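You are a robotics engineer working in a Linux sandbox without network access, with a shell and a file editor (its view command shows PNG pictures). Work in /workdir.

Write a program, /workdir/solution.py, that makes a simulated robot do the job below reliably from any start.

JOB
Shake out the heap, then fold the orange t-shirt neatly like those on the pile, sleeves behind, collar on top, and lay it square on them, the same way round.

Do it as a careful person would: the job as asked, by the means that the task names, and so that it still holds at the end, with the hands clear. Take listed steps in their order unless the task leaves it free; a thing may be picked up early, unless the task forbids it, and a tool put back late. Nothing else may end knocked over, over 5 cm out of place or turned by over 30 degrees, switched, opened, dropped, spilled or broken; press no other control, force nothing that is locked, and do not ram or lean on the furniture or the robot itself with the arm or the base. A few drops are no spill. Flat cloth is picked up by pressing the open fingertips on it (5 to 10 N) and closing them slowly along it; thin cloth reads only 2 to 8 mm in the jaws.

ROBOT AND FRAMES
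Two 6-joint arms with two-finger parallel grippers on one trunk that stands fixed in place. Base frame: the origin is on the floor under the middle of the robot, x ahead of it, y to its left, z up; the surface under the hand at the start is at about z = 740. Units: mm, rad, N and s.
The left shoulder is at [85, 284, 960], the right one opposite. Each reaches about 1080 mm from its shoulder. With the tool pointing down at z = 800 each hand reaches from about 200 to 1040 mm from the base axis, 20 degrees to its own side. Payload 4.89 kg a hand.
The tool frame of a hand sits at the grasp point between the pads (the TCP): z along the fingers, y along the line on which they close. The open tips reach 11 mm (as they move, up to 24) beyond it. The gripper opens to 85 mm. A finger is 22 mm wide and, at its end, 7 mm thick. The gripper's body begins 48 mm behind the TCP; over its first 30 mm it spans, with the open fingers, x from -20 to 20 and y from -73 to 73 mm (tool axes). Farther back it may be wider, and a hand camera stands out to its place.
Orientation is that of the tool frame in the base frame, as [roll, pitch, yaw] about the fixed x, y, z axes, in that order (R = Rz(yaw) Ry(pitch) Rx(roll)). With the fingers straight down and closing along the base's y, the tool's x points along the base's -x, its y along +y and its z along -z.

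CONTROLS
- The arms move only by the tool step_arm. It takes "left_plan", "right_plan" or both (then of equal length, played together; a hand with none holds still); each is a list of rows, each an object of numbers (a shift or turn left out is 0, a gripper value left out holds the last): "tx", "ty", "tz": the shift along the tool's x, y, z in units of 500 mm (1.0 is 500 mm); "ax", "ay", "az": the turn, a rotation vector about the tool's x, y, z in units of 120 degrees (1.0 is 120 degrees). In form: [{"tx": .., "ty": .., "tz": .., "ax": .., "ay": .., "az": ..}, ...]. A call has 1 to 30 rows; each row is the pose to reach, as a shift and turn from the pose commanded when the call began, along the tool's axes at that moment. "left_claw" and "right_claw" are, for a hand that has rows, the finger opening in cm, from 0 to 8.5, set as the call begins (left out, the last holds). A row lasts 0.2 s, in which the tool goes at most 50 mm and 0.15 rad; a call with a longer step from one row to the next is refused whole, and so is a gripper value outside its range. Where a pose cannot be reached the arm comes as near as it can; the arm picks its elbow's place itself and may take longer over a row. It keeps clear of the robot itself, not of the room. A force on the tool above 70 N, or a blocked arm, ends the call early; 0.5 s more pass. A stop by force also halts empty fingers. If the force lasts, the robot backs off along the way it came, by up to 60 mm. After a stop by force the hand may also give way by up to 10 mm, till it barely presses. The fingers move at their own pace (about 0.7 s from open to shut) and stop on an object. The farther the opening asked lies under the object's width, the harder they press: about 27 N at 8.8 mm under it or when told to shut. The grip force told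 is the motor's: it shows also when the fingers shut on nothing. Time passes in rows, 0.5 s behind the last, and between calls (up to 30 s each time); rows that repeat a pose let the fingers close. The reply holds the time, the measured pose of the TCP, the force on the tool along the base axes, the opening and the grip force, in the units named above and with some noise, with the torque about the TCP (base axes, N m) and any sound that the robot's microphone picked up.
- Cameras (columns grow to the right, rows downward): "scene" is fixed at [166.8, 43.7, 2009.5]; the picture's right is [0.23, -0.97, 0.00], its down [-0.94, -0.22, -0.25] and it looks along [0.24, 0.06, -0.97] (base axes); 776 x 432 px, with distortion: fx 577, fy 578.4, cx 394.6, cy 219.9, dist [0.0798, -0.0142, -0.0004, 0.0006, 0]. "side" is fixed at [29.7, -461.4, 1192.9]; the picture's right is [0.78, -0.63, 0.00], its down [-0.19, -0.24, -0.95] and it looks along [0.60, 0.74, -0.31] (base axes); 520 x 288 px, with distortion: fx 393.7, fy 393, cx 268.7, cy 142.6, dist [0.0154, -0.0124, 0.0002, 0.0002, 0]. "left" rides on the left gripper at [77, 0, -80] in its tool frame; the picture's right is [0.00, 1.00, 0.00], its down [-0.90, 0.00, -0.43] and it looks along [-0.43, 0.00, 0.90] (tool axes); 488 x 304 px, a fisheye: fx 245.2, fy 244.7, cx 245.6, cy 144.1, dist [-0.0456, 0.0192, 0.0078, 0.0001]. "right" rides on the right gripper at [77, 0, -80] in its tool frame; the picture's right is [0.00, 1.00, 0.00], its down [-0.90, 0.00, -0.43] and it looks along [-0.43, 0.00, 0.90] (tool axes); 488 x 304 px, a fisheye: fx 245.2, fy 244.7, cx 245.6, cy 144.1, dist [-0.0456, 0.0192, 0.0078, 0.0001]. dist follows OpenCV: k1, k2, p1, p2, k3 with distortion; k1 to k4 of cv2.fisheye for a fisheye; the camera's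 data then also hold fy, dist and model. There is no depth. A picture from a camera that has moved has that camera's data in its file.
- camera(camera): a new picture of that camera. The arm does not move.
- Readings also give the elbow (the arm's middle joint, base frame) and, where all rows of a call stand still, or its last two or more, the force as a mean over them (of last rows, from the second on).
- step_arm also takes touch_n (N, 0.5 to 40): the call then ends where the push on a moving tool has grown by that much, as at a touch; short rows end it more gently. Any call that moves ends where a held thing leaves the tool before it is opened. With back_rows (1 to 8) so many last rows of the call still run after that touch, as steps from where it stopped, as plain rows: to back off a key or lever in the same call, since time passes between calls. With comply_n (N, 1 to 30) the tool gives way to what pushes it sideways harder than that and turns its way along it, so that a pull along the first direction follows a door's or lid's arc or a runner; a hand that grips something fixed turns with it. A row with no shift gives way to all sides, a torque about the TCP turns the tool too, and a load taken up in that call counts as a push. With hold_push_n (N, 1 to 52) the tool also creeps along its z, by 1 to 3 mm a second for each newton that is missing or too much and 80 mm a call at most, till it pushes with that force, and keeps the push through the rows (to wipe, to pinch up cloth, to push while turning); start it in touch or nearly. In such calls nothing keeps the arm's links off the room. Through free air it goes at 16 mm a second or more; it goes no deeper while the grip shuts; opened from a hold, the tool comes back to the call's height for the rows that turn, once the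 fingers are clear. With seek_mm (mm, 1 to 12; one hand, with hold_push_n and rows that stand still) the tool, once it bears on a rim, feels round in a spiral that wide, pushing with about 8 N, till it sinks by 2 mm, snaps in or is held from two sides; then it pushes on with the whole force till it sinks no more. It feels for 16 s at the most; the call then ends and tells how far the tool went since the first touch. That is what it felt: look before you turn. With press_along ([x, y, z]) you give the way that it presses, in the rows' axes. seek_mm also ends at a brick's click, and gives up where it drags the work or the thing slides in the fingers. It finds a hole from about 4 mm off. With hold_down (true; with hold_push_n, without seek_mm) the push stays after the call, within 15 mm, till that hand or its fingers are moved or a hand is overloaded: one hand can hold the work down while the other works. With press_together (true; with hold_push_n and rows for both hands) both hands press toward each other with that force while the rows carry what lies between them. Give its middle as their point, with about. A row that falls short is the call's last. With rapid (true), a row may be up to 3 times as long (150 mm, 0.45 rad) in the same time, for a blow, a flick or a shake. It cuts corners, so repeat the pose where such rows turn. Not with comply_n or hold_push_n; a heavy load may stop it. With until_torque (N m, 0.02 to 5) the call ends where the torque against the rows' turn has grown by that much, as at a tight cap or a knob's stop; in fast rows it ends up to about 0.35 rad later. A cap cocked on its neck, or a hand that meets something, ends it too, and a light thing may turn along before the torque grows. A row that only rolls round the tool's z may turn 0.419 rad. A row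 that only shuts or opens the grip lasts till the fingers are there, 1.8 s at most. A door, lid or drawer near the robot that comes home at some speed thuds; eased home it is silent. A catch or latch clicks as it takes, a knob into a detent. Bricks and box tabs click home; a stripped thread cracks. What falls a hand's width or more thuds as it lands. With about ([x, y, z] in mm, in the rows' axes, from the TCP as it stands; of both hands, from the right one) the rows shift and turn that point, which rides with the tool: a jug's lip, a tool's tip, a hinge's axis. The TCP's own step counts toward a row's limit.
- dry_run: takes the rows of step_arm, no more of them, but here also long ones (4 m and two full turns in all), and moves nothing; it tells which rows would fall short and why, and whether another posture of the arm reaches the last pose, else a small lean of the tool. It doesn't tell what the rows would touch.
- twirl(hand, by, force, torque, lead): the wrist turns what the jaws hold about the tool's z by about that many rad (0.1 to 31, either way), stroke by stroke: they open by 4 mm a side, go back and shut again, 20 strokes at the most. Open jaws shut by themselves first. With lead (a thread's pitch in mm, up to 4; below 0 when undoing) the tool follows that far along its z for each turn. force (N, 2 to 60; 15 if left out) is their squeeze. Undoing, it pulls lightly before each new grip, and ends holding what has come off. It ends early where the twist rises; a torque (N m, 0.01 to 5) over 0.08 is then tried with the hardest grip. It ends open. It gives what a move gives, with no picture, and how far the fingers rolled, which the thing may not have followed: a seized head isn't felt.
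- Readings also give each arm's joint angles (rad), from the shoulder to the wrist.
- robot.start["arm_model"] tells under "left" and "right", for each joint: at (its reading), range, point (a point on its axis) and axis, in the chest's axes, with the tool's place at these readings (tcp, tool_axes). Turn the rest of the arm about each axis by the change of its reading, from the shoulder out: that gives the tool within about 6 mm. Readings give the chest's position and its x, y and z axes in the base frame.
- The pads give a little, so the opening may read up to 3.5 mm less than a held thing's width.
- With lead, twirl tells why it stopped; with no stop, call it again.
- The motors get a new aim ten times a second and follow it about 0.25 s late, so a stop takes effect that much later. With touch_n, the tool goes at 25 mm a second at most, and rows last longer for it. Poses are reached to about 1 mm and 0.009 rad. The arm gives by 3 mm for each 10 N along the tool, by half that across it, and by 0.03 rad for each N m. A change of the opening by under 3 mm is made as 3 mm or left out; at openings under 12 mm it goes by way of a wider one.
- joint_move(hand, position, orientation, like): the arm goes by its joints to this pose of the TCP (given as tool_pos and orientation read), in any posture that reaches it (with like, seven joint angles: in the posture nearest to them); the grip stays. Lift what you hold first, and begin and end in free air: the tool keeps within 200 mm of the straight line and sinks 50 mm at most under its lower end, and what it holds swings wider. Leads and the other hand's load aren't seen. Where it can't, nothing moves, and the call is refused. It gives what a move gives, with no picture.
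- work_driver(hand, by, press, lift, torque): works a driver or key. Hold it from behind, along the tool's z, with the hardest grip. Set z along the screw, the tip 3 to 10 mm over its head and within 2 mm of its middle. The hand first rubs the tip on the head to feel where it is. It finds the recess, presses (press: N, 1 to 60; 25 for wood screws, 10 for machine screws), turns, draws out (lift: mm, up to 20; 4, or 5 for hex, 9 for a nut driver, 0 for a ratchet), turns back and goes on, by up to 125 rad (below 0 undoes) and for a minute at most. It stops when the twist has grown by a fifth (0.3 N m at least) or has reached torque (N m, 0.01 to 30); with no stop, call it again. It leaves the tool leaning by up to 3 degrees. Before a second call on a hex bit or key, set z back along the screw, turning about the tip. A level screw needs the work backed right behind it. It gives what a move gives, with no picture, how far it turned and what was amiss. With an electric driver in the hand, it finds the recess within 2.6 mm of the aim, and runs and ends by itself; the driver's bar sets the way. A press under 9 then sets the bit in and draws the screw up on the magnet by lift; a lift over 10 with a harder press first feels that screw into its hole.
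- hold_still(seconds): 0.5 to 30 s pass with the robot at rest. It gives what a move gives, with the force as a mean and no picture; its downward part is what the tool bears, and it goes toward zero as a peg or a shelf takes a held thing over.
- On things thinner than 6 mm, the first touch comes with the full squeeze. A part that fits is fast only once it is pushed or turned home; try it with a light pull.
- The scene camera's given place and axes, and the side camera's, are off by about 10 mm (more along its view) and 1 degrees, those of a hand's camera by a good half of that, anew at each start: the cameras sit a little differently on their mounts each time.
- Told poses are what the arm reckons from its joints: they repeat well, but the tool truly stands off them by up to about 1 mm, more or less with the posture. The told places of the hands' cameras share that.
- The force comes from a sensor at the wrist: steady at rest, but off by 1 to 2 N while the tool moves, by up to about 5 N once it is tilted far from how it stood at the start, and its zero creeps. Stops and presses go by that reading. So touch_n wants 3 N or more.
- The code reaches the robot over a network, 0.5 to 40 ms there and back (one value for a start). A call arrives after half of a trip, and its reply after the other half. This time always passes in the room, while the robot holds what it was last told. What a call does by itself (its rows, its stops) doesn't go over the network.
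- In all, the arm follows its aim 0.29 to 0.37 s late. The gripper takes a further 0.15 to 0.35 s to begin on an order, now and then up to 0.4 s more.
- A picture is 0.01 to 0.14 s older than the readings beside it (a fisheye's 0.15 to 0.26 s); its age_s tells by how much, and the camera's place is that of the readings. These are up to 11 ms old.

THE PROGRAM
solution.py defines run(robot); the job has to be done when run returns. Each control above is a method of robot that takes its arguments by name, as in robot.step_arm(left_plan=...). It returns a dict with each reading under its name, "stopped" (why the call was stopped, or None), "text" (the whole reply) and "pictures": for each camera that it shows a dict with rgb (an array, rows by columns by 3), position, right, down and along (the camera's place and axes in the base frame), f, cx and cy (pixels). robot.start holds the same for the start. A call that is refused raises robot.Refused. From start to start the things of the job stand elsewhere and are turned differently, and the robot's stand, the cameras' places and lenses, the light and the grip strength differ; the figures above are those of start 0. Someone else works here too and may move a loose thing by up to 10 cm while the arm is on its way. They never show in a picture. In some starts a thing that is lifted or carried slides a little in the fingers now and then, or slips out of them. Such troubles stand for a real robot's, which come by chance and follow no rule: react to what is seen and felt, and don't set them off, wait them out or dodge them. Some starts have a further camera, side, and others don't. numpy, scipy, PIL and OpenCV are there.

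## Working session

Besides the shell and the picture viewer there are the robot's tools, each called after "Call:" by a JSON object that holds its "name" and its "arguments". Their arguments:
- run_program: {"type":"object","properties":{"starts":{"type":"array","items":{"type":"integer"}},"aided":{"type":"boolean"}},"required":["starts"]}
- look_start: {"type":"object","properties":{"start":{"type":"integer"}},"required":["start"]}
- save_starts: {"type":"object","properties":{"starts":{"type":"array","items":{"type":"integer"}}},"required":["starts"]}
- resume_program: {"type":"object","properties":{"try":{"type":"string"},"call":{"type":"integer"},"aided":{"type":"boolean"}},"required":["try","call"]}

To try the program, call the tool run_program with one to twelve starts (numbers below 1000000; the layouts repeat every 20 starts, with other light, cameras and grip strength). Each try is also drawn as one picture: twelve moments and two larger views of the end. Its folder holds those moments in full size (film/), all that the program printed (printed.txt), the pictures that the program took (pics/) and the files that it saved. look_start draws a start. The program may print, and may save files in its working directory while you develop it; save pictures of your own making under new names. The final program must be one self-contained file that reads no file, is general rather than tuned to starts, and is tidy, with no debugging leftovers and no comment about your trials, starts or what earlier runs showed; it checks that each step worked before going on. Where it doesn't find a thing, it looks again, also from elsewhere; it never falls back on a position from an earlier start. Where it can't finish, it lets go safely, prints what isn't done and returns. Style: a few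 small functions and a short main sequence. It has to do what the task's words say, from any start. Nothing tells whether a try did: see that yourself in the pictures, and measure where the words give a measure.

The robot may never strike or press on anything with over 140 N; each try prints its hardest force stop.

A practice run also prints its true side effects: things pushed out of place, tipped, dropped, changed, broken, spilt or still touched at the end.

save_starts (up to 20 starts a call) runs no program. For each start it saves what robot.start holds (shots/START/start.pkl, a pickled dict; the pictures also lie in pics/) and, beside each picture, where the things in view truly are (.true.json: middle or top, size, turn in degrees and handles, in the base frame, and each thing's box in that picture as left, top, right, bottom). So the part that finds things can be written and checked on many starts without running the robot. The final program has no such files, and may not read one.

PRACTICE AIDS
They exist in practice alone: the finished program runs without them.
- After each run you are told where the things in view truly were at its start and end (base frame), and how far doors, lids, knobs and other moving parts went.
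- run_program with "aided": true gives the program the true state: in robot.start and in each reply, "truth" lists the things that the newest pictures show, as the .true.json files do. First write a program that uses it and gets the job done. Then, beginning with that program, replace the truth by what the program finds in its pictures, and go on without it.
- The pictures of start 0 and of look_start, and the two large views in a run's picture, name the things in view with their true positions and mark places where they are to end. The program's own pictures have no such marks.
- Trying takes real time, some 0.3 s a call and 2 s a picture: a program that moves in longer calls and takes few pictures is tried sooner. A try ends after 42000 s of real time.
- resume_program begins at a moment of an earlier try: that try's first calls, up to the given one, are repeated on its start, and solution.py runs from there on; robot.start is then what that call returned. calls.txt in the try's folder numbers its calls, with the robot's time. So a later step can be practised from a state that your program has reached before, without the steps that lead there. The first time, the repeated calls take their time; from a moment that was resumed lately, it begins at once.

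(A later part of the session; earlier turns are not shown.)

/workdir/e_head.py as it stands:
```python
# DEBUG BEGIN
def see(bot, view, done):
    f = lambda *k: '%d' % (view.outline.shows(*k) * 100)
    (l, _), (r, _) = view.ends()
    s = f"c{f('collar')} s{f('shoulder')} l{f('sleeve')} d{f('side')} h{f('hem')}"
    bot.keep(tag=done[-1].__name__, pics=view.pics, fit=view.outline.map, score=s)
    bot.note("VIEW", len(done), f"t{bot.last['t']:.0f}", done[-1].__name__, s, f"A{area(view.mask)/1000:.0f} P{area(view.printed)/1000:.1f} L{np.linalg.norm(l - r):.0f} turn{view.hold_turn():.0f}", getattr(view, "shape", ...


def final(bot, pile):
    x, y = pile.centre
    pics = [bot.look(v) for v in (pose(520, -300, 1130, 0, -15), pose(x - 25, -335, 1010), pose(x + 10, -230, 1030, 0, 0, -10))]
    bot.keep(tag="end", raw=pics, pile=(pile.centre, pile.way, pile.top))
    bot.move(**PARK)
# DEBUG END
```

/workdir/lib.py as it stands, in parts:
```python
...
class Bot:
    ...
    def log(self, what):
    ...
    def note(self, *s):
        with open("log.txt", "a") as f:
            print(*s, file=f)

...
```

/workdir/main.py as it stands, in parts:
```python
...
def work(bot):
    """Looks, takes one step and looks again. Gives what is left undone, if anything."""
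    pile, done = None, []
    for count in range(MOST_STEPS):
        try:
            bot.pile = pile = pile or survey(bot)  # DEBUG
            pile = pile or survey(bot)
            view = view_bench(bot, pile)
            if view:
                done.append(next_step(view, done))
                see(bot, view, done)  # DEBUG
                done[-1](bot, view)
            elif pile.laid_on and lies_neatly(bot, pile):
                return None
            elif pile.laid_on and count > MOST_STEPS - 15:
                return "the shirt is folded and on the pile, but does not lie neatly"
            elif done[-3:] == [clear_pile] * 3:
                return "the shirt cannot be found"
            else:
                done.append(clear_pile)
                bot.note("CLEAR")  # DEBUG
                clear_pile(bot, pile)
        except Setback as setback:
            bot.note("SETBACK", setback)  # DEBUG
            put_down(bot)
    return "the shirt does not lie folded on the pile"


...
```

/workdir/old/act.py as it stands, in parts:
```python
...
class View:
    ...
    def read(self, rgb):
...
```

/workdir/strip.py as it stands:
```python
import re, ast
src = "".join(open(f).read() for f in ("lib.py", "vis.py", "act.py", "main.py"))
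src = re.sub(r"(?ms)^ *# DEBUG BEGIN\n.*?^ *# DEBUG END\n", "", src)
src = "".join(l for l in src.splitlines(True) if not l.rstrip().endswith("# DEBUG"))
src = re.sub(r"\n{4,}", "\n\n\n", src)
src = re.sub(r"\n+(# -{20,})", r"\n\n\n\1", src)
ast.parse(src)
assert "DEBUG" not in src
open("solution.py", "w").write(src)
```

```bash
cd /workdir && python - <<'E'
s=open('main.py').read()
a='''            bot.note("SETBACK", setback)  # DEBUG
'''
assert a in s
s=s.replace(a,a+'''            print(f"Setback: {setback}.")
''')
open('main.py','w').write(s)
E
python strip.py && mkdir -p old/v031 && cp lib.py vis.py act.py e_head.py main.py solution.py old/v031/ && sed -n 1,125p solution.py
```

```text
"""Shakes out a t-shirt, folds it in half, and makes both side folds while laying it on the pile."""
from contextlib import suppress
from itertools import takewhile

import cv2
import numpy as np
from scipy import ndimage
from scipy.optimize import least_squares
from scipy.spatial import cKDTree
from scipy.spatial.transform import Rotation as Rot

HANDS = ("left", "right")
SIDE = {"left": 1, "right": -1}
DOWN = np.diag([-1.0, 1.0, -1.0])
TABLE = 740.0


class Setback(Exception):
    """A step did not work."""


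class NotInView(Setback):
    """The cloth that was looked for is not in the picture."""


# ---------------------------------------------------------------- geometry

def turned(angle):
    c, s = np.cos(np.radians(angle)), np.sin(np.radians(angle))
    return np.array([[c, -s], [s, c]])


def heading(way):
    return np.degrees(np.arctan2(way[..., 1], way[..., 0]))


def unit(way):
    return way / (np.linalg.norm(way, axis=-1, keepdims=True) + 1e-9)


def left_of(way):
    return np.array([-way[1], way[0]])


def nearest_turn(angle, to, period):
    return to + (angle - to + period / 2) % period - period / 2


def pose(x, y, z, yaw=0.0, lean=0.0, roll=0.0):
    """Fingers down; yaw turns the hand, then lean tips the fingers forward and roll to the left (degrees)."""
    return np.array([x, y, z, yaw, lean, roll], float)


def axes_of(p):
    return Rot.from_euler("zyx", [p[3], -p[4], p[5]], degrees=True).as_matrix() @ DOWN


# ---------------------------------------------------------------- the robot

def plan_row(start, goal):
    back = axes_of(start).T
    shift, turn = back @ (goal - start)[:3] / 500, Rot.from_matrix(back @ axes_of(goal)).as_rotvec(degrees=True) / 120
    return dict(zip(("tx", "ty", "tz", "ax", "ay", "az"), map(float, (*shift, *turn))))


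class Bot:
    def __init__(self, robot):
        self.robot, self.last = robot, robot.start
        self.mount = np.zeros(6)

    def at(self, hand):
        turn = Rot.from_euler("xyz", self.last[hand + "_orientation"]) * Rot.from_matrix(DOWN)
        yaw, lean, roll = turn.as_euler("zyx", degrees=True)
        return pose(*self.last[hand + "_tool_pos"], nearest_turn(yaw, -45 * SIDE[hand], 360), -lean, roll)

    def holds(self, hand, least=1.0):
        return least <= self.last[hand + "_grip_width"] < 20

    def play(self, paths, claw=None, **options):
        """paths: for each hand that moves, one pose a row."""
        for first in range(0, len(next(iter(paths.values()))), 30):
            args = dict(options)
            for hand, path in paths.items():
                args[hand + "_plan"] = [plan_row(self.at(hand), p) for p in path[first:first + 30]]
                if claw is not None:
                    args[hand + "_claw"] = claw / 10
            try:
                self.last = self.robot.step_arm(**args)
            except self.robot.Refused as refusal:
                raise Setback(f"a move was refused ({refusal})")
            if self.last["stopped"]:
                break

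    def move(self, step=110.0, claw=None, wait=0, touch_n=None, **goals):
        """goals: for each hand a pose or a list of poses. The hands pass theirs together, step mm a row at most."""
        corners = np.stack([np.vstack([self.at(hand), goal]) for hand, goal in goals.items()], axis=1)
        rows = []
        for a, b in zip(corners, corners[1:]):
            need = max(np.linalg.norm((b - a)[:, :3], axis=1).max() / step, np.abs(b - a)[:, 3:].sum(1).max() / 22)
            rows += list(np.linspace(a, b, int(need) + 2)[1:])
        rows += rows[-1:] * wait
        manner = {"touch_n": touch_n} if touch_n else {"rapid": True}
        self.play(dict(zip(goals, np.swapaxes(rows, 0, 1))), claw, **manner)
        if not touch_n and any(np.linalg.norm((self.at(hand) - goal)[:3]) > 20 for hand, goal in zip(goals, rows[-1])):
            raise Setback(self.last["stopped"] or "an arm stopped short")

    def hold(self, hands, rows=1, claw=None, **options):
        self.play({hand: [self.at(hand)] * rows for hand in hands}, claw, **options)

    def look(self, place):
        """A picture that the right hand's camera takes from that pose."""
        self.move(wait=1, claw=85, left=PARK["left"], right=place)
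        reply = self.robot.camera(camera="right")
        return remount(reply["pictures"]["right"], self.mount)


# ---------------------------------------------------------------- seeing

CELL = 2.0
GRID = np.stack(np.meshgrid(940 - CELL * np.arange(360), 590 - CELL * np.arange(590), indexing="ij"), -1)


def cell(places):
    return (GRID[0, 0] - np.asarray(places, float)) / CELL
```

```bash
cd /workdir && grep -h -B2 "\] camera" runs/028_start3[2-4]/log.txt | grep -v "^ \|^--" | cut -c1-230 | sed -n 1,16p; python - <<'E'
import re,glob,numpy as np
D=[]
for f in glob.glob('/workdir/runs/028_start*/log.txt'):
    L=[l for l in open(f) if l.startswith('[')]
    for a,b in zip(L,L[1:]):
        if '] camera' in b:
            g=lambda l:np.array([eval(x) for x in re.findall(r'\| [lr] (\[[^\]]*\])',l)])
            D.append(abs(g(a)-g(b)).max(0))
print(np.percentile(D,[50,95,100],axis=0))
E
```

```text
[   1.1s t=1.4] step 3 85 {'rapid': True}  | l [480, 360, 1200, 0, 0, 0] F[0.2, 0.1, -0.1] w85.2 | r [520, -300, 1129, 0, -15, 0] F[0.8, 0.5, -1.1] w85.2
[   1.7s t=1.4] camera  | l [480, 360, 1200, 0, 0, 0] F[0.2, 0.1, -0.1] w85.2 | r [520, -300, 1129, 0, -15, 0] F[0.8, 0.5, -1.1] w85.2
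[   2.9s t=3.0] step 3 85 {'rapid': True}  | l [481, 360, 1200, 0, 0, 0] F[0.1, 0.2, -0.4] w85.2 | r [410, -293, 982, 0, 0, 0] F[0.2, -0.1, 0.1] w85.2
[   3.4s t=3.0] camera  | l [481, 360, 1200, 0, 0, 0] F[0.1, 0.2, -0.4] w85.2 | r [410, -293, 982, 0, 0, 0] F[0.2, -0.1, 0.1] w85.2
[   4.8s t=4.7] step 5 85 {'rapid': True}  | l [480, 361, 1200, 0, 0, 0] F[0.4, 0.3, -0.6] w85.2 | r [450, -333, 1011, 70, 0, 0] F[-0.2, 0.1, -0.3] w85.2
[   5.7s t=4.7] camera  | l [480, 361, 1200, 0, 0, 0] F[0.4, 0.3, -0.6] w85.2 | r [450, -333, 1011, 70, 0, 0] F[-0.2, 0.1, -0.3] w85.2
[   7.1s t=6.5] step 5 85 {'rapid': True}  | l [480, 360, 1200, 0, 0, 0] F[0.2, 0.3, -0.1] w85.2 | r [500, -258, 1091, 140, 0, 0] F[0.0, -0.2, -0.3] w85.2
[   8.0s t=6.5] camera  | l [480, 360, 1200, 0, 0, 0] F[0.2, 0.3, -0.1] w85.2 | r [500, -258, 1091, 140, 0, 0] F[0.0, -0.2, -0.3] w85.2
[   9.4s t=8.2] step 5 85 {'rapid': True}  | l [480, 360, 1200, 0, 0, 0] F[0.1, 0.0, -0.1] w85.2 | r [539, -178, 1081, 70, 0, 0] F[0.0, 0.0, 0.1] w85.2
[  10.2s t=8.2] camera  | l [480, 360, 1200, 0, 0, 0] F[0.1, 0.0, -0.1] w85.2 | r [539, -178, 1081, 70, 0, 0] F[0.0, 0.0, 0.1] w85.2
[  11.7s t=10.0] step 5 85 {'rapid': True}  | l [480, 360, 1200, 0, 0, 0] F[0.5, 0.2, -0.3] w85.2 | r [450, -332, 1031, 0, 0, 0] F[0.2, 0.8, -0.1] w85.2
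[  12.4s t=10.0] camera  | l [480, 360, 1200, 0, 0, 0] F[0.5, 0.2, -0.3] w85.2 | r [450, -332, 1031, 0, 0, 0] F[0.2, 0.8, -0.1] w85.2
[  13.7s t=11.7] step 5 85 {'rapid': True}  | l [480, 360, 1200, 0, 0, 0] F[0.4, 0.3, -0.3] w85.2 | r [450, -248, 1021, -80, 0, 0] F[0.0, 0.0, 0.0] w85.2
[  15.3s t=11.7] camera  | l [480, 360, 1200, 0, 0, 0] F[0.4, 0.3, -0.3] w85.2 | r [450, -248, 1021, -80, 0, 0] F[0.0, 0.0, 0.0] w85.2
[  16.4s t=13.1] step 3 85 {'rapid': True}  | l [480, 361, 1200, 0, 0, 0] F[0.1, 0.4, -0.1] w85.2 | r [549, -233, 1191, -80, 0, 15] F[0.7, 0.9, -0.1] w85.2
[  17.4s t=13.1] camera  | l [480, 361, 1200, 0, 0, 0] F[0.1, 0.4, -0.1] w85.2 | r [549, -233, 1191, -80, 0, 15] F[0.7, 0.9, -0.1] w85.2
[[0. 0. 0. 0. 0. 0.]
 [0. 0. 0. 0. 0. 0.]
 [0. 0. 0. 0. 0. 0.]]
```

Call:
{"name": "run_program", "arguments": {"starts": [100,101,102,103,104,105,106,107,108,109,110,111], "aided": false}}

```text
start 100: the program ran to its end; ended at 462 s after 286 calls; force stops 0; side effects: none; picture: runs/031_start100/film.png
truly, at the start (base frame, mm): orange t-shirt middle [488.0, 82.0, 772.0], its own corners (two of the hem, then the upper outer ends) [[424.0, 73.0, 741.0], [499.0, 83.0, 741.0], [592.0, 22.0, 741.0], [459.0, 3.0, 741.0]], the middle of its top edge [565.0, -9.0, 743.0], 18% lying open; folded orange t-shirt middle [469.0, -333.0, 800.0], turned -92.0 degrees; folded orange t-shirt middle [471.0, -340.0, 779.0], turned -90.0 degrees; folded orange t-shirt middle [476.0, -336.0, 758.0], turned -93.0 degrees; shirt board middle [473.0, -337.0, 744.0], turned -92.0 degrees
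truly, at the end (base frame, mm): orange t-shirt middle [466.0, -337.0, 821.0], its own corners (two of the hem, then the upper outer ends) [[578.0, -284.0, 812.0], [561.0, -339.0, 811.0], [478.0, -318.0, 811.0], [488.0, -350.0, 822.0]], the middle of its top edge [594.0, -340.0, 813.0], 30% lying open; folded orange t-shirt middle [469.0, -333.0, 800.0], turned -92.0 degrees; folded orange t-shirt middle [471.0, -340.0, 779.0], turned -90.0 degrees; folded orange t-shirt middle [476.0, -336.0, 758.0], turned -93.0 degrees; shirt board middle [473.0, -337.0, 744.0], turned -92.0 degrees
Setback: too little of the edge shows.
Done: the shirt lies folded on the pile.

start 101: the program ran to its end; ended at 728 s after 456 calls; force stops 0; side effects: none; picture: runs/031_start101/film.png
truly, at the start (base frame, mm): orange t-shirt middle [506.0, 56.0, 772.0], its own corners (two of the hem, then the upper outer ends) [[538.0, 0.0, 741.0], [501.0, 66.0, 741.0], [524.0, 175.0, 741.0], [590.0, 57.0, 741.0]], the middle of its top edge [562.0, 161.0, 743.0], 18% lying open; folded orange t-shirt middle [439.0, -333.0, 800.0], turned -93.0 degrees; folded orange t-shirt middle [441.0, -341.0, 779.0], turned -91.0 degrees; folded orange t-shirt middle [447.0, -337.0, 758.0], turned -94.0 degrees; shirt board middle [444.0, -337.0, 744.0], turned -93.0 degrees
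truly, at the end (base frame, mm): orange t-shirt middle [424.0, -334.0, 820.0], its own corners (two of the hem, then the upper outer ends) [[560.0, -266.0, 811.0], [542.0, -393.0, 815.0], [414.0, -298.0, 811.0], [443.0, -350.0, 815.0]], the middle of its top edge [531.0, -358.0, 818.0], 31% lying open; folded orange t-shirt middle [439.0, -333.0, 800.0], turned -93.0 degrees; folded orange t-shirt middle [441.0, -341.0, 779.0], turned -91.0 degrees; folded orange t-shirt middle [447.0, -337.0, 758.0], turned -94.0 degrees; shirt board middle [444.0, -337.0, 744.0], turned -93.0 degrees
Setback: stopped in row 7 (left hand): the held thing left the tool; the commanded pose is now the measured one.
Setback: too little of the edge shows.
Setback: too little of the edge shows.
Setback: the fingers caught too little cloth.
Done: the shirt lies folded on the pile.

start 102: the program ran to its end; ended at 608 s after 363 calls; force stops 0; side effects: none; picture: runs/031_start102/film.png
truly, at the start (base frame, mm): orange t-shirt middle [523.0, 84.0, 772.0], its own corners (two of the hem, then the upper outer ends) [[558.0, 138.0, 741.0], [516.0, 75.0, 741.0], [409.0, 45.0, 741.0], [482.0, 158.0, 741.0]], the middle of its top edge [404.0, 85.0, 743.0], 18% lying open; folded orange t-shirt middle [437.0, -335.0, 800.0], turned -88.0 degrees; folded orange t-shirt middle [443.0, -339.0, 779.0], turned -87.0 degrees; folded orange t-shirt middle [446.0, -334.0, 758.0], turned -90.0 degrees; shirt board middle [441.0, -337.0, 744.0], turned -88.0 degrees
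truly, at the end (base frame, mm): orange t-shirt middle [427.0, -332.0, 822.0], its own corners (two of the hem, then the upper outer ends) [[558.0, -282.0, 811.0], [545.0, -339.0, 812.0], [452.0, -305.0, 811.0], [439.0, -363.0, 829.0]], the middle of its top edge [534.0, -331.0, 819.0], 28% lying open; folded orange t-shirt middle [437.0, -334.0, 800.0], turned -88.0 degrees; folded orange t-shirt middle [443.0, -339.0, 779.0], turned -87.0 degrees; folded orange t-shirt middle [446.0, -334.0, 758.0], turned -90.0 degrees; shirt board middle [441.0, -337.0, 744.0], turned -88.0 degrees
Setback: too little of the edge shows.
Setback: the fingers caught too little cloth.
Setback: too little of the edge shows.
Setback: too little of the edge shows.
Done: the shirt lies folded on the pile.

start 103: the program ran to its end; ended at 1122 s after 639 calls; force stops 0; side effects: none; picture: runs/031_start103/film.png
truly, at the start (base frame, mm): orange t-shirt middle [491.0, 87.0, 772.0], its own corners (two of the hem, then the upper outer ends) [[427.0, 98.0, 741.0], [502.0, 85.0, 741.0], [573.0, -1.0, 741.0], [440.0, 20.0, 741.0]], the middle of its top edge [538.0, -22.0, 743.0], 18% lying open; folded orange t-shirt middle [456.0, -334.0, 800.0], turned -85.0 degrees; folded orange t-shirt middle [462.0, -336.0, 779.0], turned -84.0 degrees; folded orange t-shirt middle [468.0, -331.0, 758.0], turned -87.0 degrees; shirt board middle [461.0, -337.0, 744.0], turned -86.0 degrees
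truly, at the end (base frame, mm): orange t-shirt middle [448.0, -332.0, 822.0], its own corners (two of the hem, then the upper outer ends) [[548.0, -295.0, 816.0], [565.0, -381.0, 811.0], [468.0, -314.0, 811.0], [463.0, -334.0, 823.0]], the middle of its top edge [571.0, -325.0, 819.0], 29% lying open; folded orange t-shirt middle [456.0, -334.0, 800.0], turned -85.0 degrees; folded orange t-shirt middle [463.0, -336.0, 779.0], turned -84.0 degrees; folded orange t-shirt middle [468.0, -331.0, 758.0], turned -87.0 degrees; shirt board middle [461.0, -337.0, 744.0], turned -86.0 degrees
Setback: too little of the edge shows.
Setback: too little of the edge shows.
Setback: too little of the edge shows.
Done: the shirt lies folded on the pile.

start 104: the program ran to its end; ended at 440 s after 272 calls; force stops 0; side effects: none; picture: runs/031_start104/film.png
truly, at the start (base frame, mm): orange t-shirt middle [487.0, 80.0, 772.0], its own corners (two of the hem, then the upper outer ends) [[425.0, 65.0, 741.0], [499.0, 82.0, 741.0], [597.0, 30.0, 741.0], [466.0, -1.0, 741.0]], the middle of its top edge [573.0, -3.0, 743.0], 18% lying open; folded orange t-shirt middle [458.0, -334.0, 800.0], turned -91.0 degrees; folded orange t-shirt middle [462.0, -340.0, 779.0], turned -89.0 degrees; folded orange t-shirt middle [466.0, -336.0, 758.0], turned -92.0 degrees; shirt board middle [462.0, -337.0, 744.0], turned -91.0 degrees
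truly, at the end (base frame, mm): orange t-shirt middle [450.0, -337.0, 820.0], its own corners (two of the hem, then the upper outer ends) [[555.0, -296.0, 814.0], [556.0, -390.0, 812.0], [484.0, -325.0, 811.0], [452.0, -360.0, 826.0]], the middle of its top edge [573.0, -328.0, 813.0], 30% lying open; folded orange t-shirt middle [458.0, -334.0, 800.0], turned -91.0 degrees; folded orange t-shirt middle [462.0, -340.0, 779.0], turned -89.0 degrees; folded orange t-shirt middle [466.0, -336.0, 758.0], turned -92.0 degrees; shirt board middle [462.0, -337.0, 744.0], turned -91.0 degrees
Setback: too little of the edge shows.
Done: the shirt lies folded on the pile.

start 105: the program ran to its end; ended at 341 s after 216 calls; force stops 0; side effects: none; picture: runs/031_start105/film.png
truly, at the start (base frame, mm): orange t-shirt middle [507.0, 68.0, 770.0], its own corners (two of the hem, then the upper outer ends) [[492.0, -11.0, 742.0], [536.0, 60.0, 744.0], [593.0, 63.0, 741.0], [422.0, 7.0, 741.0]], the middle of its top edge [524.0, 168.0, 749.0], 18% lying open; folded orange t-shirt middle [438.0, -334.0, 800.0], turned -89.0 degrees; folded orange t-shirt middle [444.0, -339.0, 779.0], turned -88.0 degrees; folded orange t-shirt middle [446.0, -335.0, 758.0], turned -90.0 degrees; shirt board middle [443.0, -337.0, 744.0], turned -89.0 degrees
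truly, at the end (base frame, mm): orange t-shirt middle [436.0, -340.0, 821.0], its own corners (two of the hem, then the upper outer ends) [[558.0, -281.0, 812.0], [544.0, -367.0, 812.0], [451.0, -335.0, 811.0], [441.0, -362.0, 823.0]], the middle of its top edge [555.0, -337.0, 823.0], 29% lying open; folded orange t-shirt middle [438.0, -334.0, 800.0], turned -89.0 degrees; folded orange t-shirt middle [444.0, -339.0, 779.0], turned -88.0 degrees; folded orange t-shirt middle [446.0, -335.0, 758.0], turned -90.0 degrees; shirt board middle [443.0, -337.0, 744.0], turned -89.0 degrees
Done: the shirt lies folded on the pile.

start 106: the program ran to its end; ended at 570 s after 362 calls; force stops 0; side effects: none; picture: runs/031_start106/film.png
truly, at the start (base frame, mm): orange t-shirt middle [500.0, 77.0, 770.0], its own corners (two of the hem, then the upper outer ends) [[438.0, 128.0, 742.0], [478.0, 56.0, 744.0], [454.0, 4.0, 741.0], [486.0, 181.0, 741.0]], the middle of its top edge [579.0, 15.0, 749.0], 18% lying open; folded orange t-shirt middle [440.0, -334.0, 800.0], turned -87.0 degrees; folded orange t-shirt middle [447.0, -337.0, 779.0], turned -86.0 degrees; folded orange t-shirt middle [451.0, -333.0, 758.0], turned -89.0 degrees; shirt board middle [445.0, -336.0, 744.0], turned -87.0 degrees
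truly, at the end (base frame, mm): orange t-shirt middle [430.0, -339.0, 820.0], its own corners (two of the hem, then the upper outer ends) [[539.0, -279.0, 819.0], [543.0, -350.0, 812.0], [459.0, -322.0, 811.0], [442.0, -348.0, 826.0]], the middle of its top edge [551.0, -326.0, 815.0], 31% lying open; folded orange t-shirt middle [440.0, -333.0, 800.0], turned -87.0 degrees; folded orange t-shirt middle [447.0, -337.0, 779.0], turned -86.0 degrees; folded orange t-shirt middle [451.0, -333.0, 758.0], turned -89.0 degrees; shirt board middle [445.0, -336.0, 744.0], turned -87.0 degrees
Setback: the cloth slipped from the fingers.
Setback: too little of the edge shows.
Setback: too little of the edge shows.
Setback: too little of the edge shows.
Setback: too little of the edge shows.
Setback: too little of the edge shows.
Done: the shirt lies folded on the pile.

start 107: the program ran to its end; ended at 341 s after 213 calls; force stops 0; side effects: none; picture: runs/031_start107/film.png
truly, at the start (base frame, mm): orange t-shirt middle [495.0, 90.0, 772.0], its own corners (two of the hem, then the upper outer ends) [[437.0, 119.0, 741.0], [505.0, 85.0, 741.0], [548.0, -17.0, 741.0], [427.0, 41.0, 741.0]], the middle of its top edge [509.0, -27.0, 743.0], 18% lying open; folded orange t-shirt middle [472.0, -333.0, 800.0], turned -97.0 degrees; folded orange t-shirt middle [473.0, -344.0, 779.0], turned -96.0 degrees; folded orange t-shirt middle [479.0, -341.0, 758.0], turned -98.0 degrees; shirt board middle [476.0, -337.0, 744.0], turned -97.0 degrees
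truly, at the end (base frame, mm): orange t-shirt middle [467.0, -335.0, 822.0], its own corners (two of the hem, then the upper outer ends) [[587.0, -303.0, 818.0], [573.0, -368.0, 812.0], [488.0, -336.0, 815.0], [476.0, -367.0, 825.0]], the middle of its top edge [583.0, -348.0, 818.0], 28% lying open; folded orange t-shirt middle [472.0, -333.0, 800.0], turned -97.0 degrees; folded orange t-shirt middle [473.0, -344.0, 779.0], turned -96.0 degrees; folded orange t-shirt middle [479.0, -341.0, 758.0], turned -98.0 degrees; shirt board middle [476.0, -337.0, 744.0], turned -97.0 degrees
Done: the shirt lies folded on the pile.

start 108: the program ran to its end; ended at 1129 s after 663 calls; force stops 0; side effects: none; picture: runs/031_start108/film.png
truly, at the start (base frame, mm): orange t-shirt middle [499.0, 74.0, 770.0], its own corners (two of the hem, then the upper outer ends) [[420.0, 83.0, 742.0], [493.0, 44.0, 744.0], [500.0, -13.0, 741.0], [432.0, 154.0, 741.0]], the middle of its top edge [600.0, 64.0, 749.0], 17% lying open; folded orange t-shirt middle [421.0, -333.0, 800.0], turned -86.0 degrees; folded orange t-shirt middle [428.0, -335.0, 779.0], turned -85.0 degrees; folded orange t-shirt middle [433.0, -331.0, 758.0], turned -87.0 degrees; shirt board middle [426.0, -336.0, 744.0], turned -86.0 degrees
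truly, at the end (base frame, mm): orange t-shirt middle [410.0, -336.0, 820.0], its own corners (two of the hem, then the upper outer ends) [[515.0, -272.0, 812.0], [520.0, -330.0, 812.0], [407.0, -286.0, 811.0], [446.0, -352.0, 820.0]], the middle of its top edge [535.0, -343.0, 820.0], 29% lying open; folded orange t-shirt middle [422.0, -333.0, 800.0], turned -86.0 degrees; folded orange t-shirt middle [428.0, -335.0, 779.0], turned -84.0 degrees; folded orange t-shirt middle [433.0, -330.0, 758.0], turned -87.0 degrees; shirt board middle [426.0, -336.0, 744.0], turned -86.0 degrees
Setback: too little of the edge shows.
Setback: too little of the edge shows.
Setback: too little of the edge shows.
Setback: too little of the edge shows.
Setback: too little of the edge shows.
Setback: too little of the edge shows.
Setback: too little of the edge shows.
Setback: too little of the edge shows.
Setback: too little of the edge shows.
Setback: too little of the edge shows.
Setback: too little of the edge shows.
Setback: too little of the edge shows.
Setback: the fingers caught too little cloth.
Done: the shirt lies folded on the pile.

start 109: the program ran to its end; ended at 1970 s after 1193 calls; force stops 0; side effects: none; picture: runs/031_start109/film.png
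truly, at the start (base frame, mm): orange t-shirt middle [497.0, 92.0, 772.0], its own corners (two of the hem, then the upper outer ends) [[444.0, 128.0, 741.0], [506.0, 85.0, 741.0], [535.0, -22.0, 741.0], [423.0, 53.0, 741.0]], the middle of its top edge [494.0, -27.0, 743.0], 18% lying open; folded orange t-shirt middle [530.0, -332.0, 800.0], turned -86.0 degrees; folded orange t-shirt middle [537.0, -335.0, 779.0], turned -85.0 degrees; folded orange t-shirt middle [542.0, -330.0, 758.0], turned -88.0 degrees; shirt board middle [535.0, -335.0, 744.0], turned -87.0 degrees
truly, at the end (base frame, mm): orange t-shirt middle [527.0, -332.0, 821.0], its own corners (two of the hem, then the upper outer ends) [[643.0, -266.0, 811.0], [642.0, -355.0, 812.0], [551.0, -325.0, 811.0], [561.0, -354.0, 818.0]], the middle of its top edge [646.0, -324.0, 819.0], 29% lying open; folded orange t-shirt middle [531.0, -332.0, 800.0], turned -86.0 degrees; folded orange t-shirt middle [537.0, -334.0, 779.0], turned -85.0 degrees; folded orange t-shirt middle [542.0, -330.0, 758.0], turned -88.0 degrees; shirt board middle [535.0, -335.0, 744.0], turned -87.0 degrees
Setback: too little of the edge shows.
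Setback: too little of the edge shows.
Setback: too little of the edge shows.
Setback: too little of the edge shows.
Setback: the fingers caught too little cloth.
Setback: too little of the edge shows.
Done: the shirt lies folded on the pile.

start 110: the program ran to its end; ended at 1442 s after 824 calls; force stops 0; side effects: none; picture: runs/031_start110/film.png
truly, at the start (base frame, mm): orange t-shirt middle [508.0, 68.0, 770.0], its own corners (two of the hem, then the upper outer ends) [[501.0, -12.0, 742.0], [537.0, 63.0, 744.0], [594.0, 72.0, 741.0], [430.0, -2.0, 741.0]], the middle of its top edge [514.0, 169.0, 749.0], 18% lying open; folded orange t-shirt middle [520.0, -331.0, 800.0], turned -98.0 degrees; folded orange t-shirt middle [522.0, -343.0, 779.0], turned -97.0 degrees; folded orange t-shirt middle [528.0, -340.0, 758.0], turned -99.0 degrees; shirt board middle [524.0, -335.0, 744.0], turned -98.0 degrees
truly, at the end (base frame, mm): orange t-shirt middle [515.0, -324.0, 820.0], its own corners (two of the hem, then the upper outer ends) [[653.0, -297.0, 808.0], [634.0, -414.0, 800.0], [509.0, -323.0, 812.0], [517.0, -242.0, 827.0]], the middle of its top edge [618.0, -340.0, 816.0], 32% lying open; folded orange t-shirt middle [521.0, -331.0, 800.0], turned -98.0 degrees; folded orange t-shirt middle [522.0, -343.0, 779.0], turned -96.0 degrees; folded orange t-shirt middle [528.0, -340.0, 758.0], turned -99.0 degrees; shirt board middle [524.0, -335.0, 744.0], turned -98.0 degrees
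Setback: too little of the edge shows.
Setback: too little of the edge shows.
Setback: the cloth is out of reach there.
Setback: too little of the edge shows.
Setback: the cloth is out of reach there.
Setback: too little of the edge shows.
Setback: too little of the edge shows.
Setback: too little of the edge shows.
Setback: too little of the edge shows.
Setback: too little of the edge shows.
Setback: too little of the edge shows.
Setback: the fingers caught too little cloth.
Done: the shirt lies folded on the pile.

start 111: the program ran to its end; ended at 1824 s after 1024 calls; force stops 0; side effects: none; picture: runs/031_start111/film.png
truly, at the start (base frame, mm): orange t-shirt middle [508.0, 81.0, 770.0], its own corners (two of the hem, then the upper outer ends) [[557.0, 145.0, 742.0], [486.0, 102.0, 744.0], [434.0, 125.0, 741.0], [612.0, 98.0, 741.0]], the middle of its top edge [448.0, 0.0, 749.0], 17% lying open; folded orange t-shirt middle [451.0, -332.0, 800.0], turned -90.0 degrees; folded orange t-shirt middle [456.0, -337.0, 779.0], turned -89.0 degrees; folded orange t-shirt middle [459.0, -333.0, 758.0], turned -91.0 degrees; shirt board middle [456.0, -335.0, 744.0], turned -90.0 degrees
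truly, at the end (base frame, mm): orange t-shirt middle [445.0, -328.0, 821.0], its own corners (two of the hem, then the upper outer ends) [[555.0, -301.0, 814.0], [553.0, -345.0, 811.0], [477.0, -340.0, 811.0], [485.0, -297.0, 817.0]], the middle of its top edge [568.0, -326.0, 815.0], 29% lying open; folded orange t-shirt middle [452.0, -332.0, 800.0], turned -90.0 degrees; folded orange t-shirt middle [457.0, -337.0, 779.0], turned -89.0 degrees; folded orange t-shirt middle [459.0, -333.0, 758.0], turned -91.0 degrees; shirt board middle [456.0, -335.0, 744.0], turned -90.0 degrees
Setback: too little of the edge shows.
Setback: too little of the edge shows.
Setback: too little of the edge shows.
Setback: too little of the edge shows.
Setback: too little of the edge shows.
Setback: too little of the edge shows.
Setback: too little of the edge shows.
Setback: the cloth slipped from the fingers.
Setback: too little of the edge shows.
Setback: too little of the edge shows.
Setback: too little of the edge shows.
Setback: too little of the edge shows.
Setback: too little of the edge shows.
Done: the shirt lies folded on the pile.
```

```bash
cd /workdir; ls runs/031_start100 runs/031_start100/pics | head -40; ls runs/031_start100/pics | wc -l; cat runs/031_start100/pics/$(ls runs/031_start100/pics | grep json | tail -1); cat show.py | head -60; cat stereo.py
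```

```text
runs/031_start100:
calls.txt
film
film.png
pics
printed.txt
solution.py

runs/031_start100/pics:
000_left.json
000_left.png
000_right.json
000_right.png
000_scene.json
000_scene.png
000_side.json
000_side.png
002_right.json
002_right.png
004_right.json
004_right.png
006_right.json
006_right.png
009_right.json
009_right.png
011_right.json
011_right.png
013_right.json
013_right.png
015_right.json
015_right.png
018_right.json
018_right.png
020_right.json
020_right.png
022_right.json
022_right.png
024_right.json
024_right.png
027_right.json
98
{"position": [466.0, -300.2, 1227.5], "right": [0.0025, 1.0, 0.0037], "down": [0.9825, -0.0031, 0.1863], "along": [0.1864, 0.0032, -0.9825], "f": 245.2, "cx": 245.6, "cy": 144.1, "fy": 244.7, "dist": [-0.0456, 0.0192, 0.0078, 0.0001], "model": "fisheye", "age_s": 0.245}import sys, pickle, glob, re
from geo import *
def events(d):
    out=[]
    with open(d+'/ev.pkl','rb') as f:
        while True:
            try: out.append(pickle.load(f))
            except EOFError: return out
def dirs(run): return sorted(glob.glob(f'/workdir/runs/{run}_*'),key=lambda d:int(re.search(r'start(\d+)',d).group(1)))

exec(open('/workdir/lib.py').read()+open('/workdir/vis.py').read())
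def merged(e,z=745):
    p=e['pics']
    if len(p)==1: return from_above(p[0],z)
    return np.where(GRID[..., :1] < 570, from_above(p[0], z), from_above(p[1], z))
def top(e,marks=True,label='',z=745,crop=(25,355,50,420),scale=1):
    im=merged(e,z).clip(0,255).astype(np.uint8)
    if scale!=1: im=cv2.resize(im,None,fx=scale,fy=scale,interpolation=cv2.INTER_CUBIC if scale>1 else cv2.INTER_AREA)
    t=e.get('truth')
    px=lambda p:tuple(int(round((v+.5)*scale-.5)) for v in cell(p[:2])[::-1])
    if t and marks:
        for p,c in zip(t['own_corners']+[t['neck']],[(255,0,0),(255,0,0),(0,0,255),(0,0,255),(0,200,0)]):
            cv2.circle(im,px(p),3,c,1)
    for p in e.get('pts',[]): cv2.drawMarker(im,px(p),(0,0,0),cv2.MARKER_CROSS,9)
    c=[int(v*scale) for v in crop]
    im=im[c[0]:c[1],c[2]:c[3]].copy()
    cv2.putText(im,label,(4,14),0,.45,(200,0,200),1)
    return im
def shots(d):
    ev=events(d); out=[]
    for e in ev:
        if 'pics' in e: out.append(e)
        elif e['tag']=='pinch' and out: out[-1].setdefault('pts',[]).extend(v[0] for v in e['at'].values())
    return out
if __name__=='__main__':
    run=sys.argv[1]; sc=float(sys.argv[2]) if len(sys.argv)>2 else .6; first=int(sys.argv[3]) if len(sys.argv)>3 else 0
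    only=sys.argv[4].split(',') if len(sys.argv)>4 else None
    rows=[[top(e,label=d.split('start')[1]+' '+e['tag'],scale=sc) for e in shots(d)[first:]] for d in dirs(run) if not only or d.split('start')[1] in only]
    n=max(map(len,rows)); blank=np.zeros_like(next(r for r in rows if r)[0])
    save('/workdir/view/a.png',tile([im for r in rows for im in r+[blank]*(n-len(r))],n))
from show import *
def heights(pics, zs, box):
    r0,r1,c0,c1=box
    G=cv2.resize(GRID[r0:r1,c0:c1].astype(np.float32),None,fx=2,fy=2,interpolation=cv2.INTER_LINEAR).astype(float)
    costs=[];cols=[]
    for z in zs:
        P=np.dstack([G,np.full(G.shape[:2],z)]); ims=[]
        for p in pics:
            uv=project(p,P).astype(np.float32)
            im=cv2.remap(np.ascontiguousarray(p['rgb']),uv,None,cv2.INTER_CUBIC).astype(np.float32)
            if not ims: cols.append(im)
            g=np.log(im[...,:2].mean(-1)+8); g=cv2.GaussianBlur(g,(0,0),1.3)-cv2.GaussianBlur(g,(0,0),4)
            ims.append(g/np.sqrt(cv2.GaussianBlur(g*g,(0,0),5)+1e-5))
        s=sum(ims[i]*ims[j] for i in range(len(ims)) for j in range(i))
        costs.append(cv2.GaussianBlur(s,(0,0),6))
    costs=ndimage.gaussian_filter1d(np.array(costs),1,axis=0); k=costs.argmax(0)
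    col=np.take_along_axis(np.array(cols),k[None,...,None],0)[0]
    return zs[k],col,costs.max(0)
if __name__=='__main__':
    ims=[]
    for d in dirs(sys.argv[1]):
        en=[e for e in events(d) if e['tag']=='end']
        if not en: continue
        e=en[-1]; pile=[t for t in e['things'] or [] if t['name'].startswith('folded')]
        c=cell(pile[0]['centre'][:2]).astype(int) if pile else np.array([235,462])
        box=(c[0]-85,c[0]+85,c[1]-80,c[1]+80)
        h,col,q=heights([p for p in e['raw'] if len(p['dist'])==4][:int(sys.argv[2]) if len(sys.argv)>2 else 2],np.arange(800,880,1.5),box)
        hm=cv2.applyColorMap(((h-805)/60*255).clip(0,255).astype(np.uint8),cv2.COLORMAP_TURBO)[...,::-1].copy()
        col=col.clip(0,255).astype(np.uint8); m=orange(col.astype(np.float32)); m=ndimage.binary_fill_holes(m); hm[~m]//=4
        if pile:
            t=pile[0]; R=turned(np.radians(t['yaw']+90)); P=np.array(t['centre'][:2])+np.array([[122,107.5],[122,-107.5],[-122,-107.5],[-122,107.5]])@R.T
            px=((cell(P)-[box[0],box[2]])*2)[:,::-1].astype(np.int32)
            for im in (hm,col): cv2.polylines(im,[px],True,(0,0,255),1)
        print(d[-10:],'height pct',np.percentile(h[ndimage.binary_erosion(m,iterations=12)],[5,25,50,75,95]),'top',e['truth'] and e['truth']['top_z'])
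        cv2.putText(col,d.split('start')[1],(4,14),0,.5,(255,0,255),1)
        ims+=[col,hm]
    save('view/e.png',tile(ims,6 if len(ims)>6 else 4))
```

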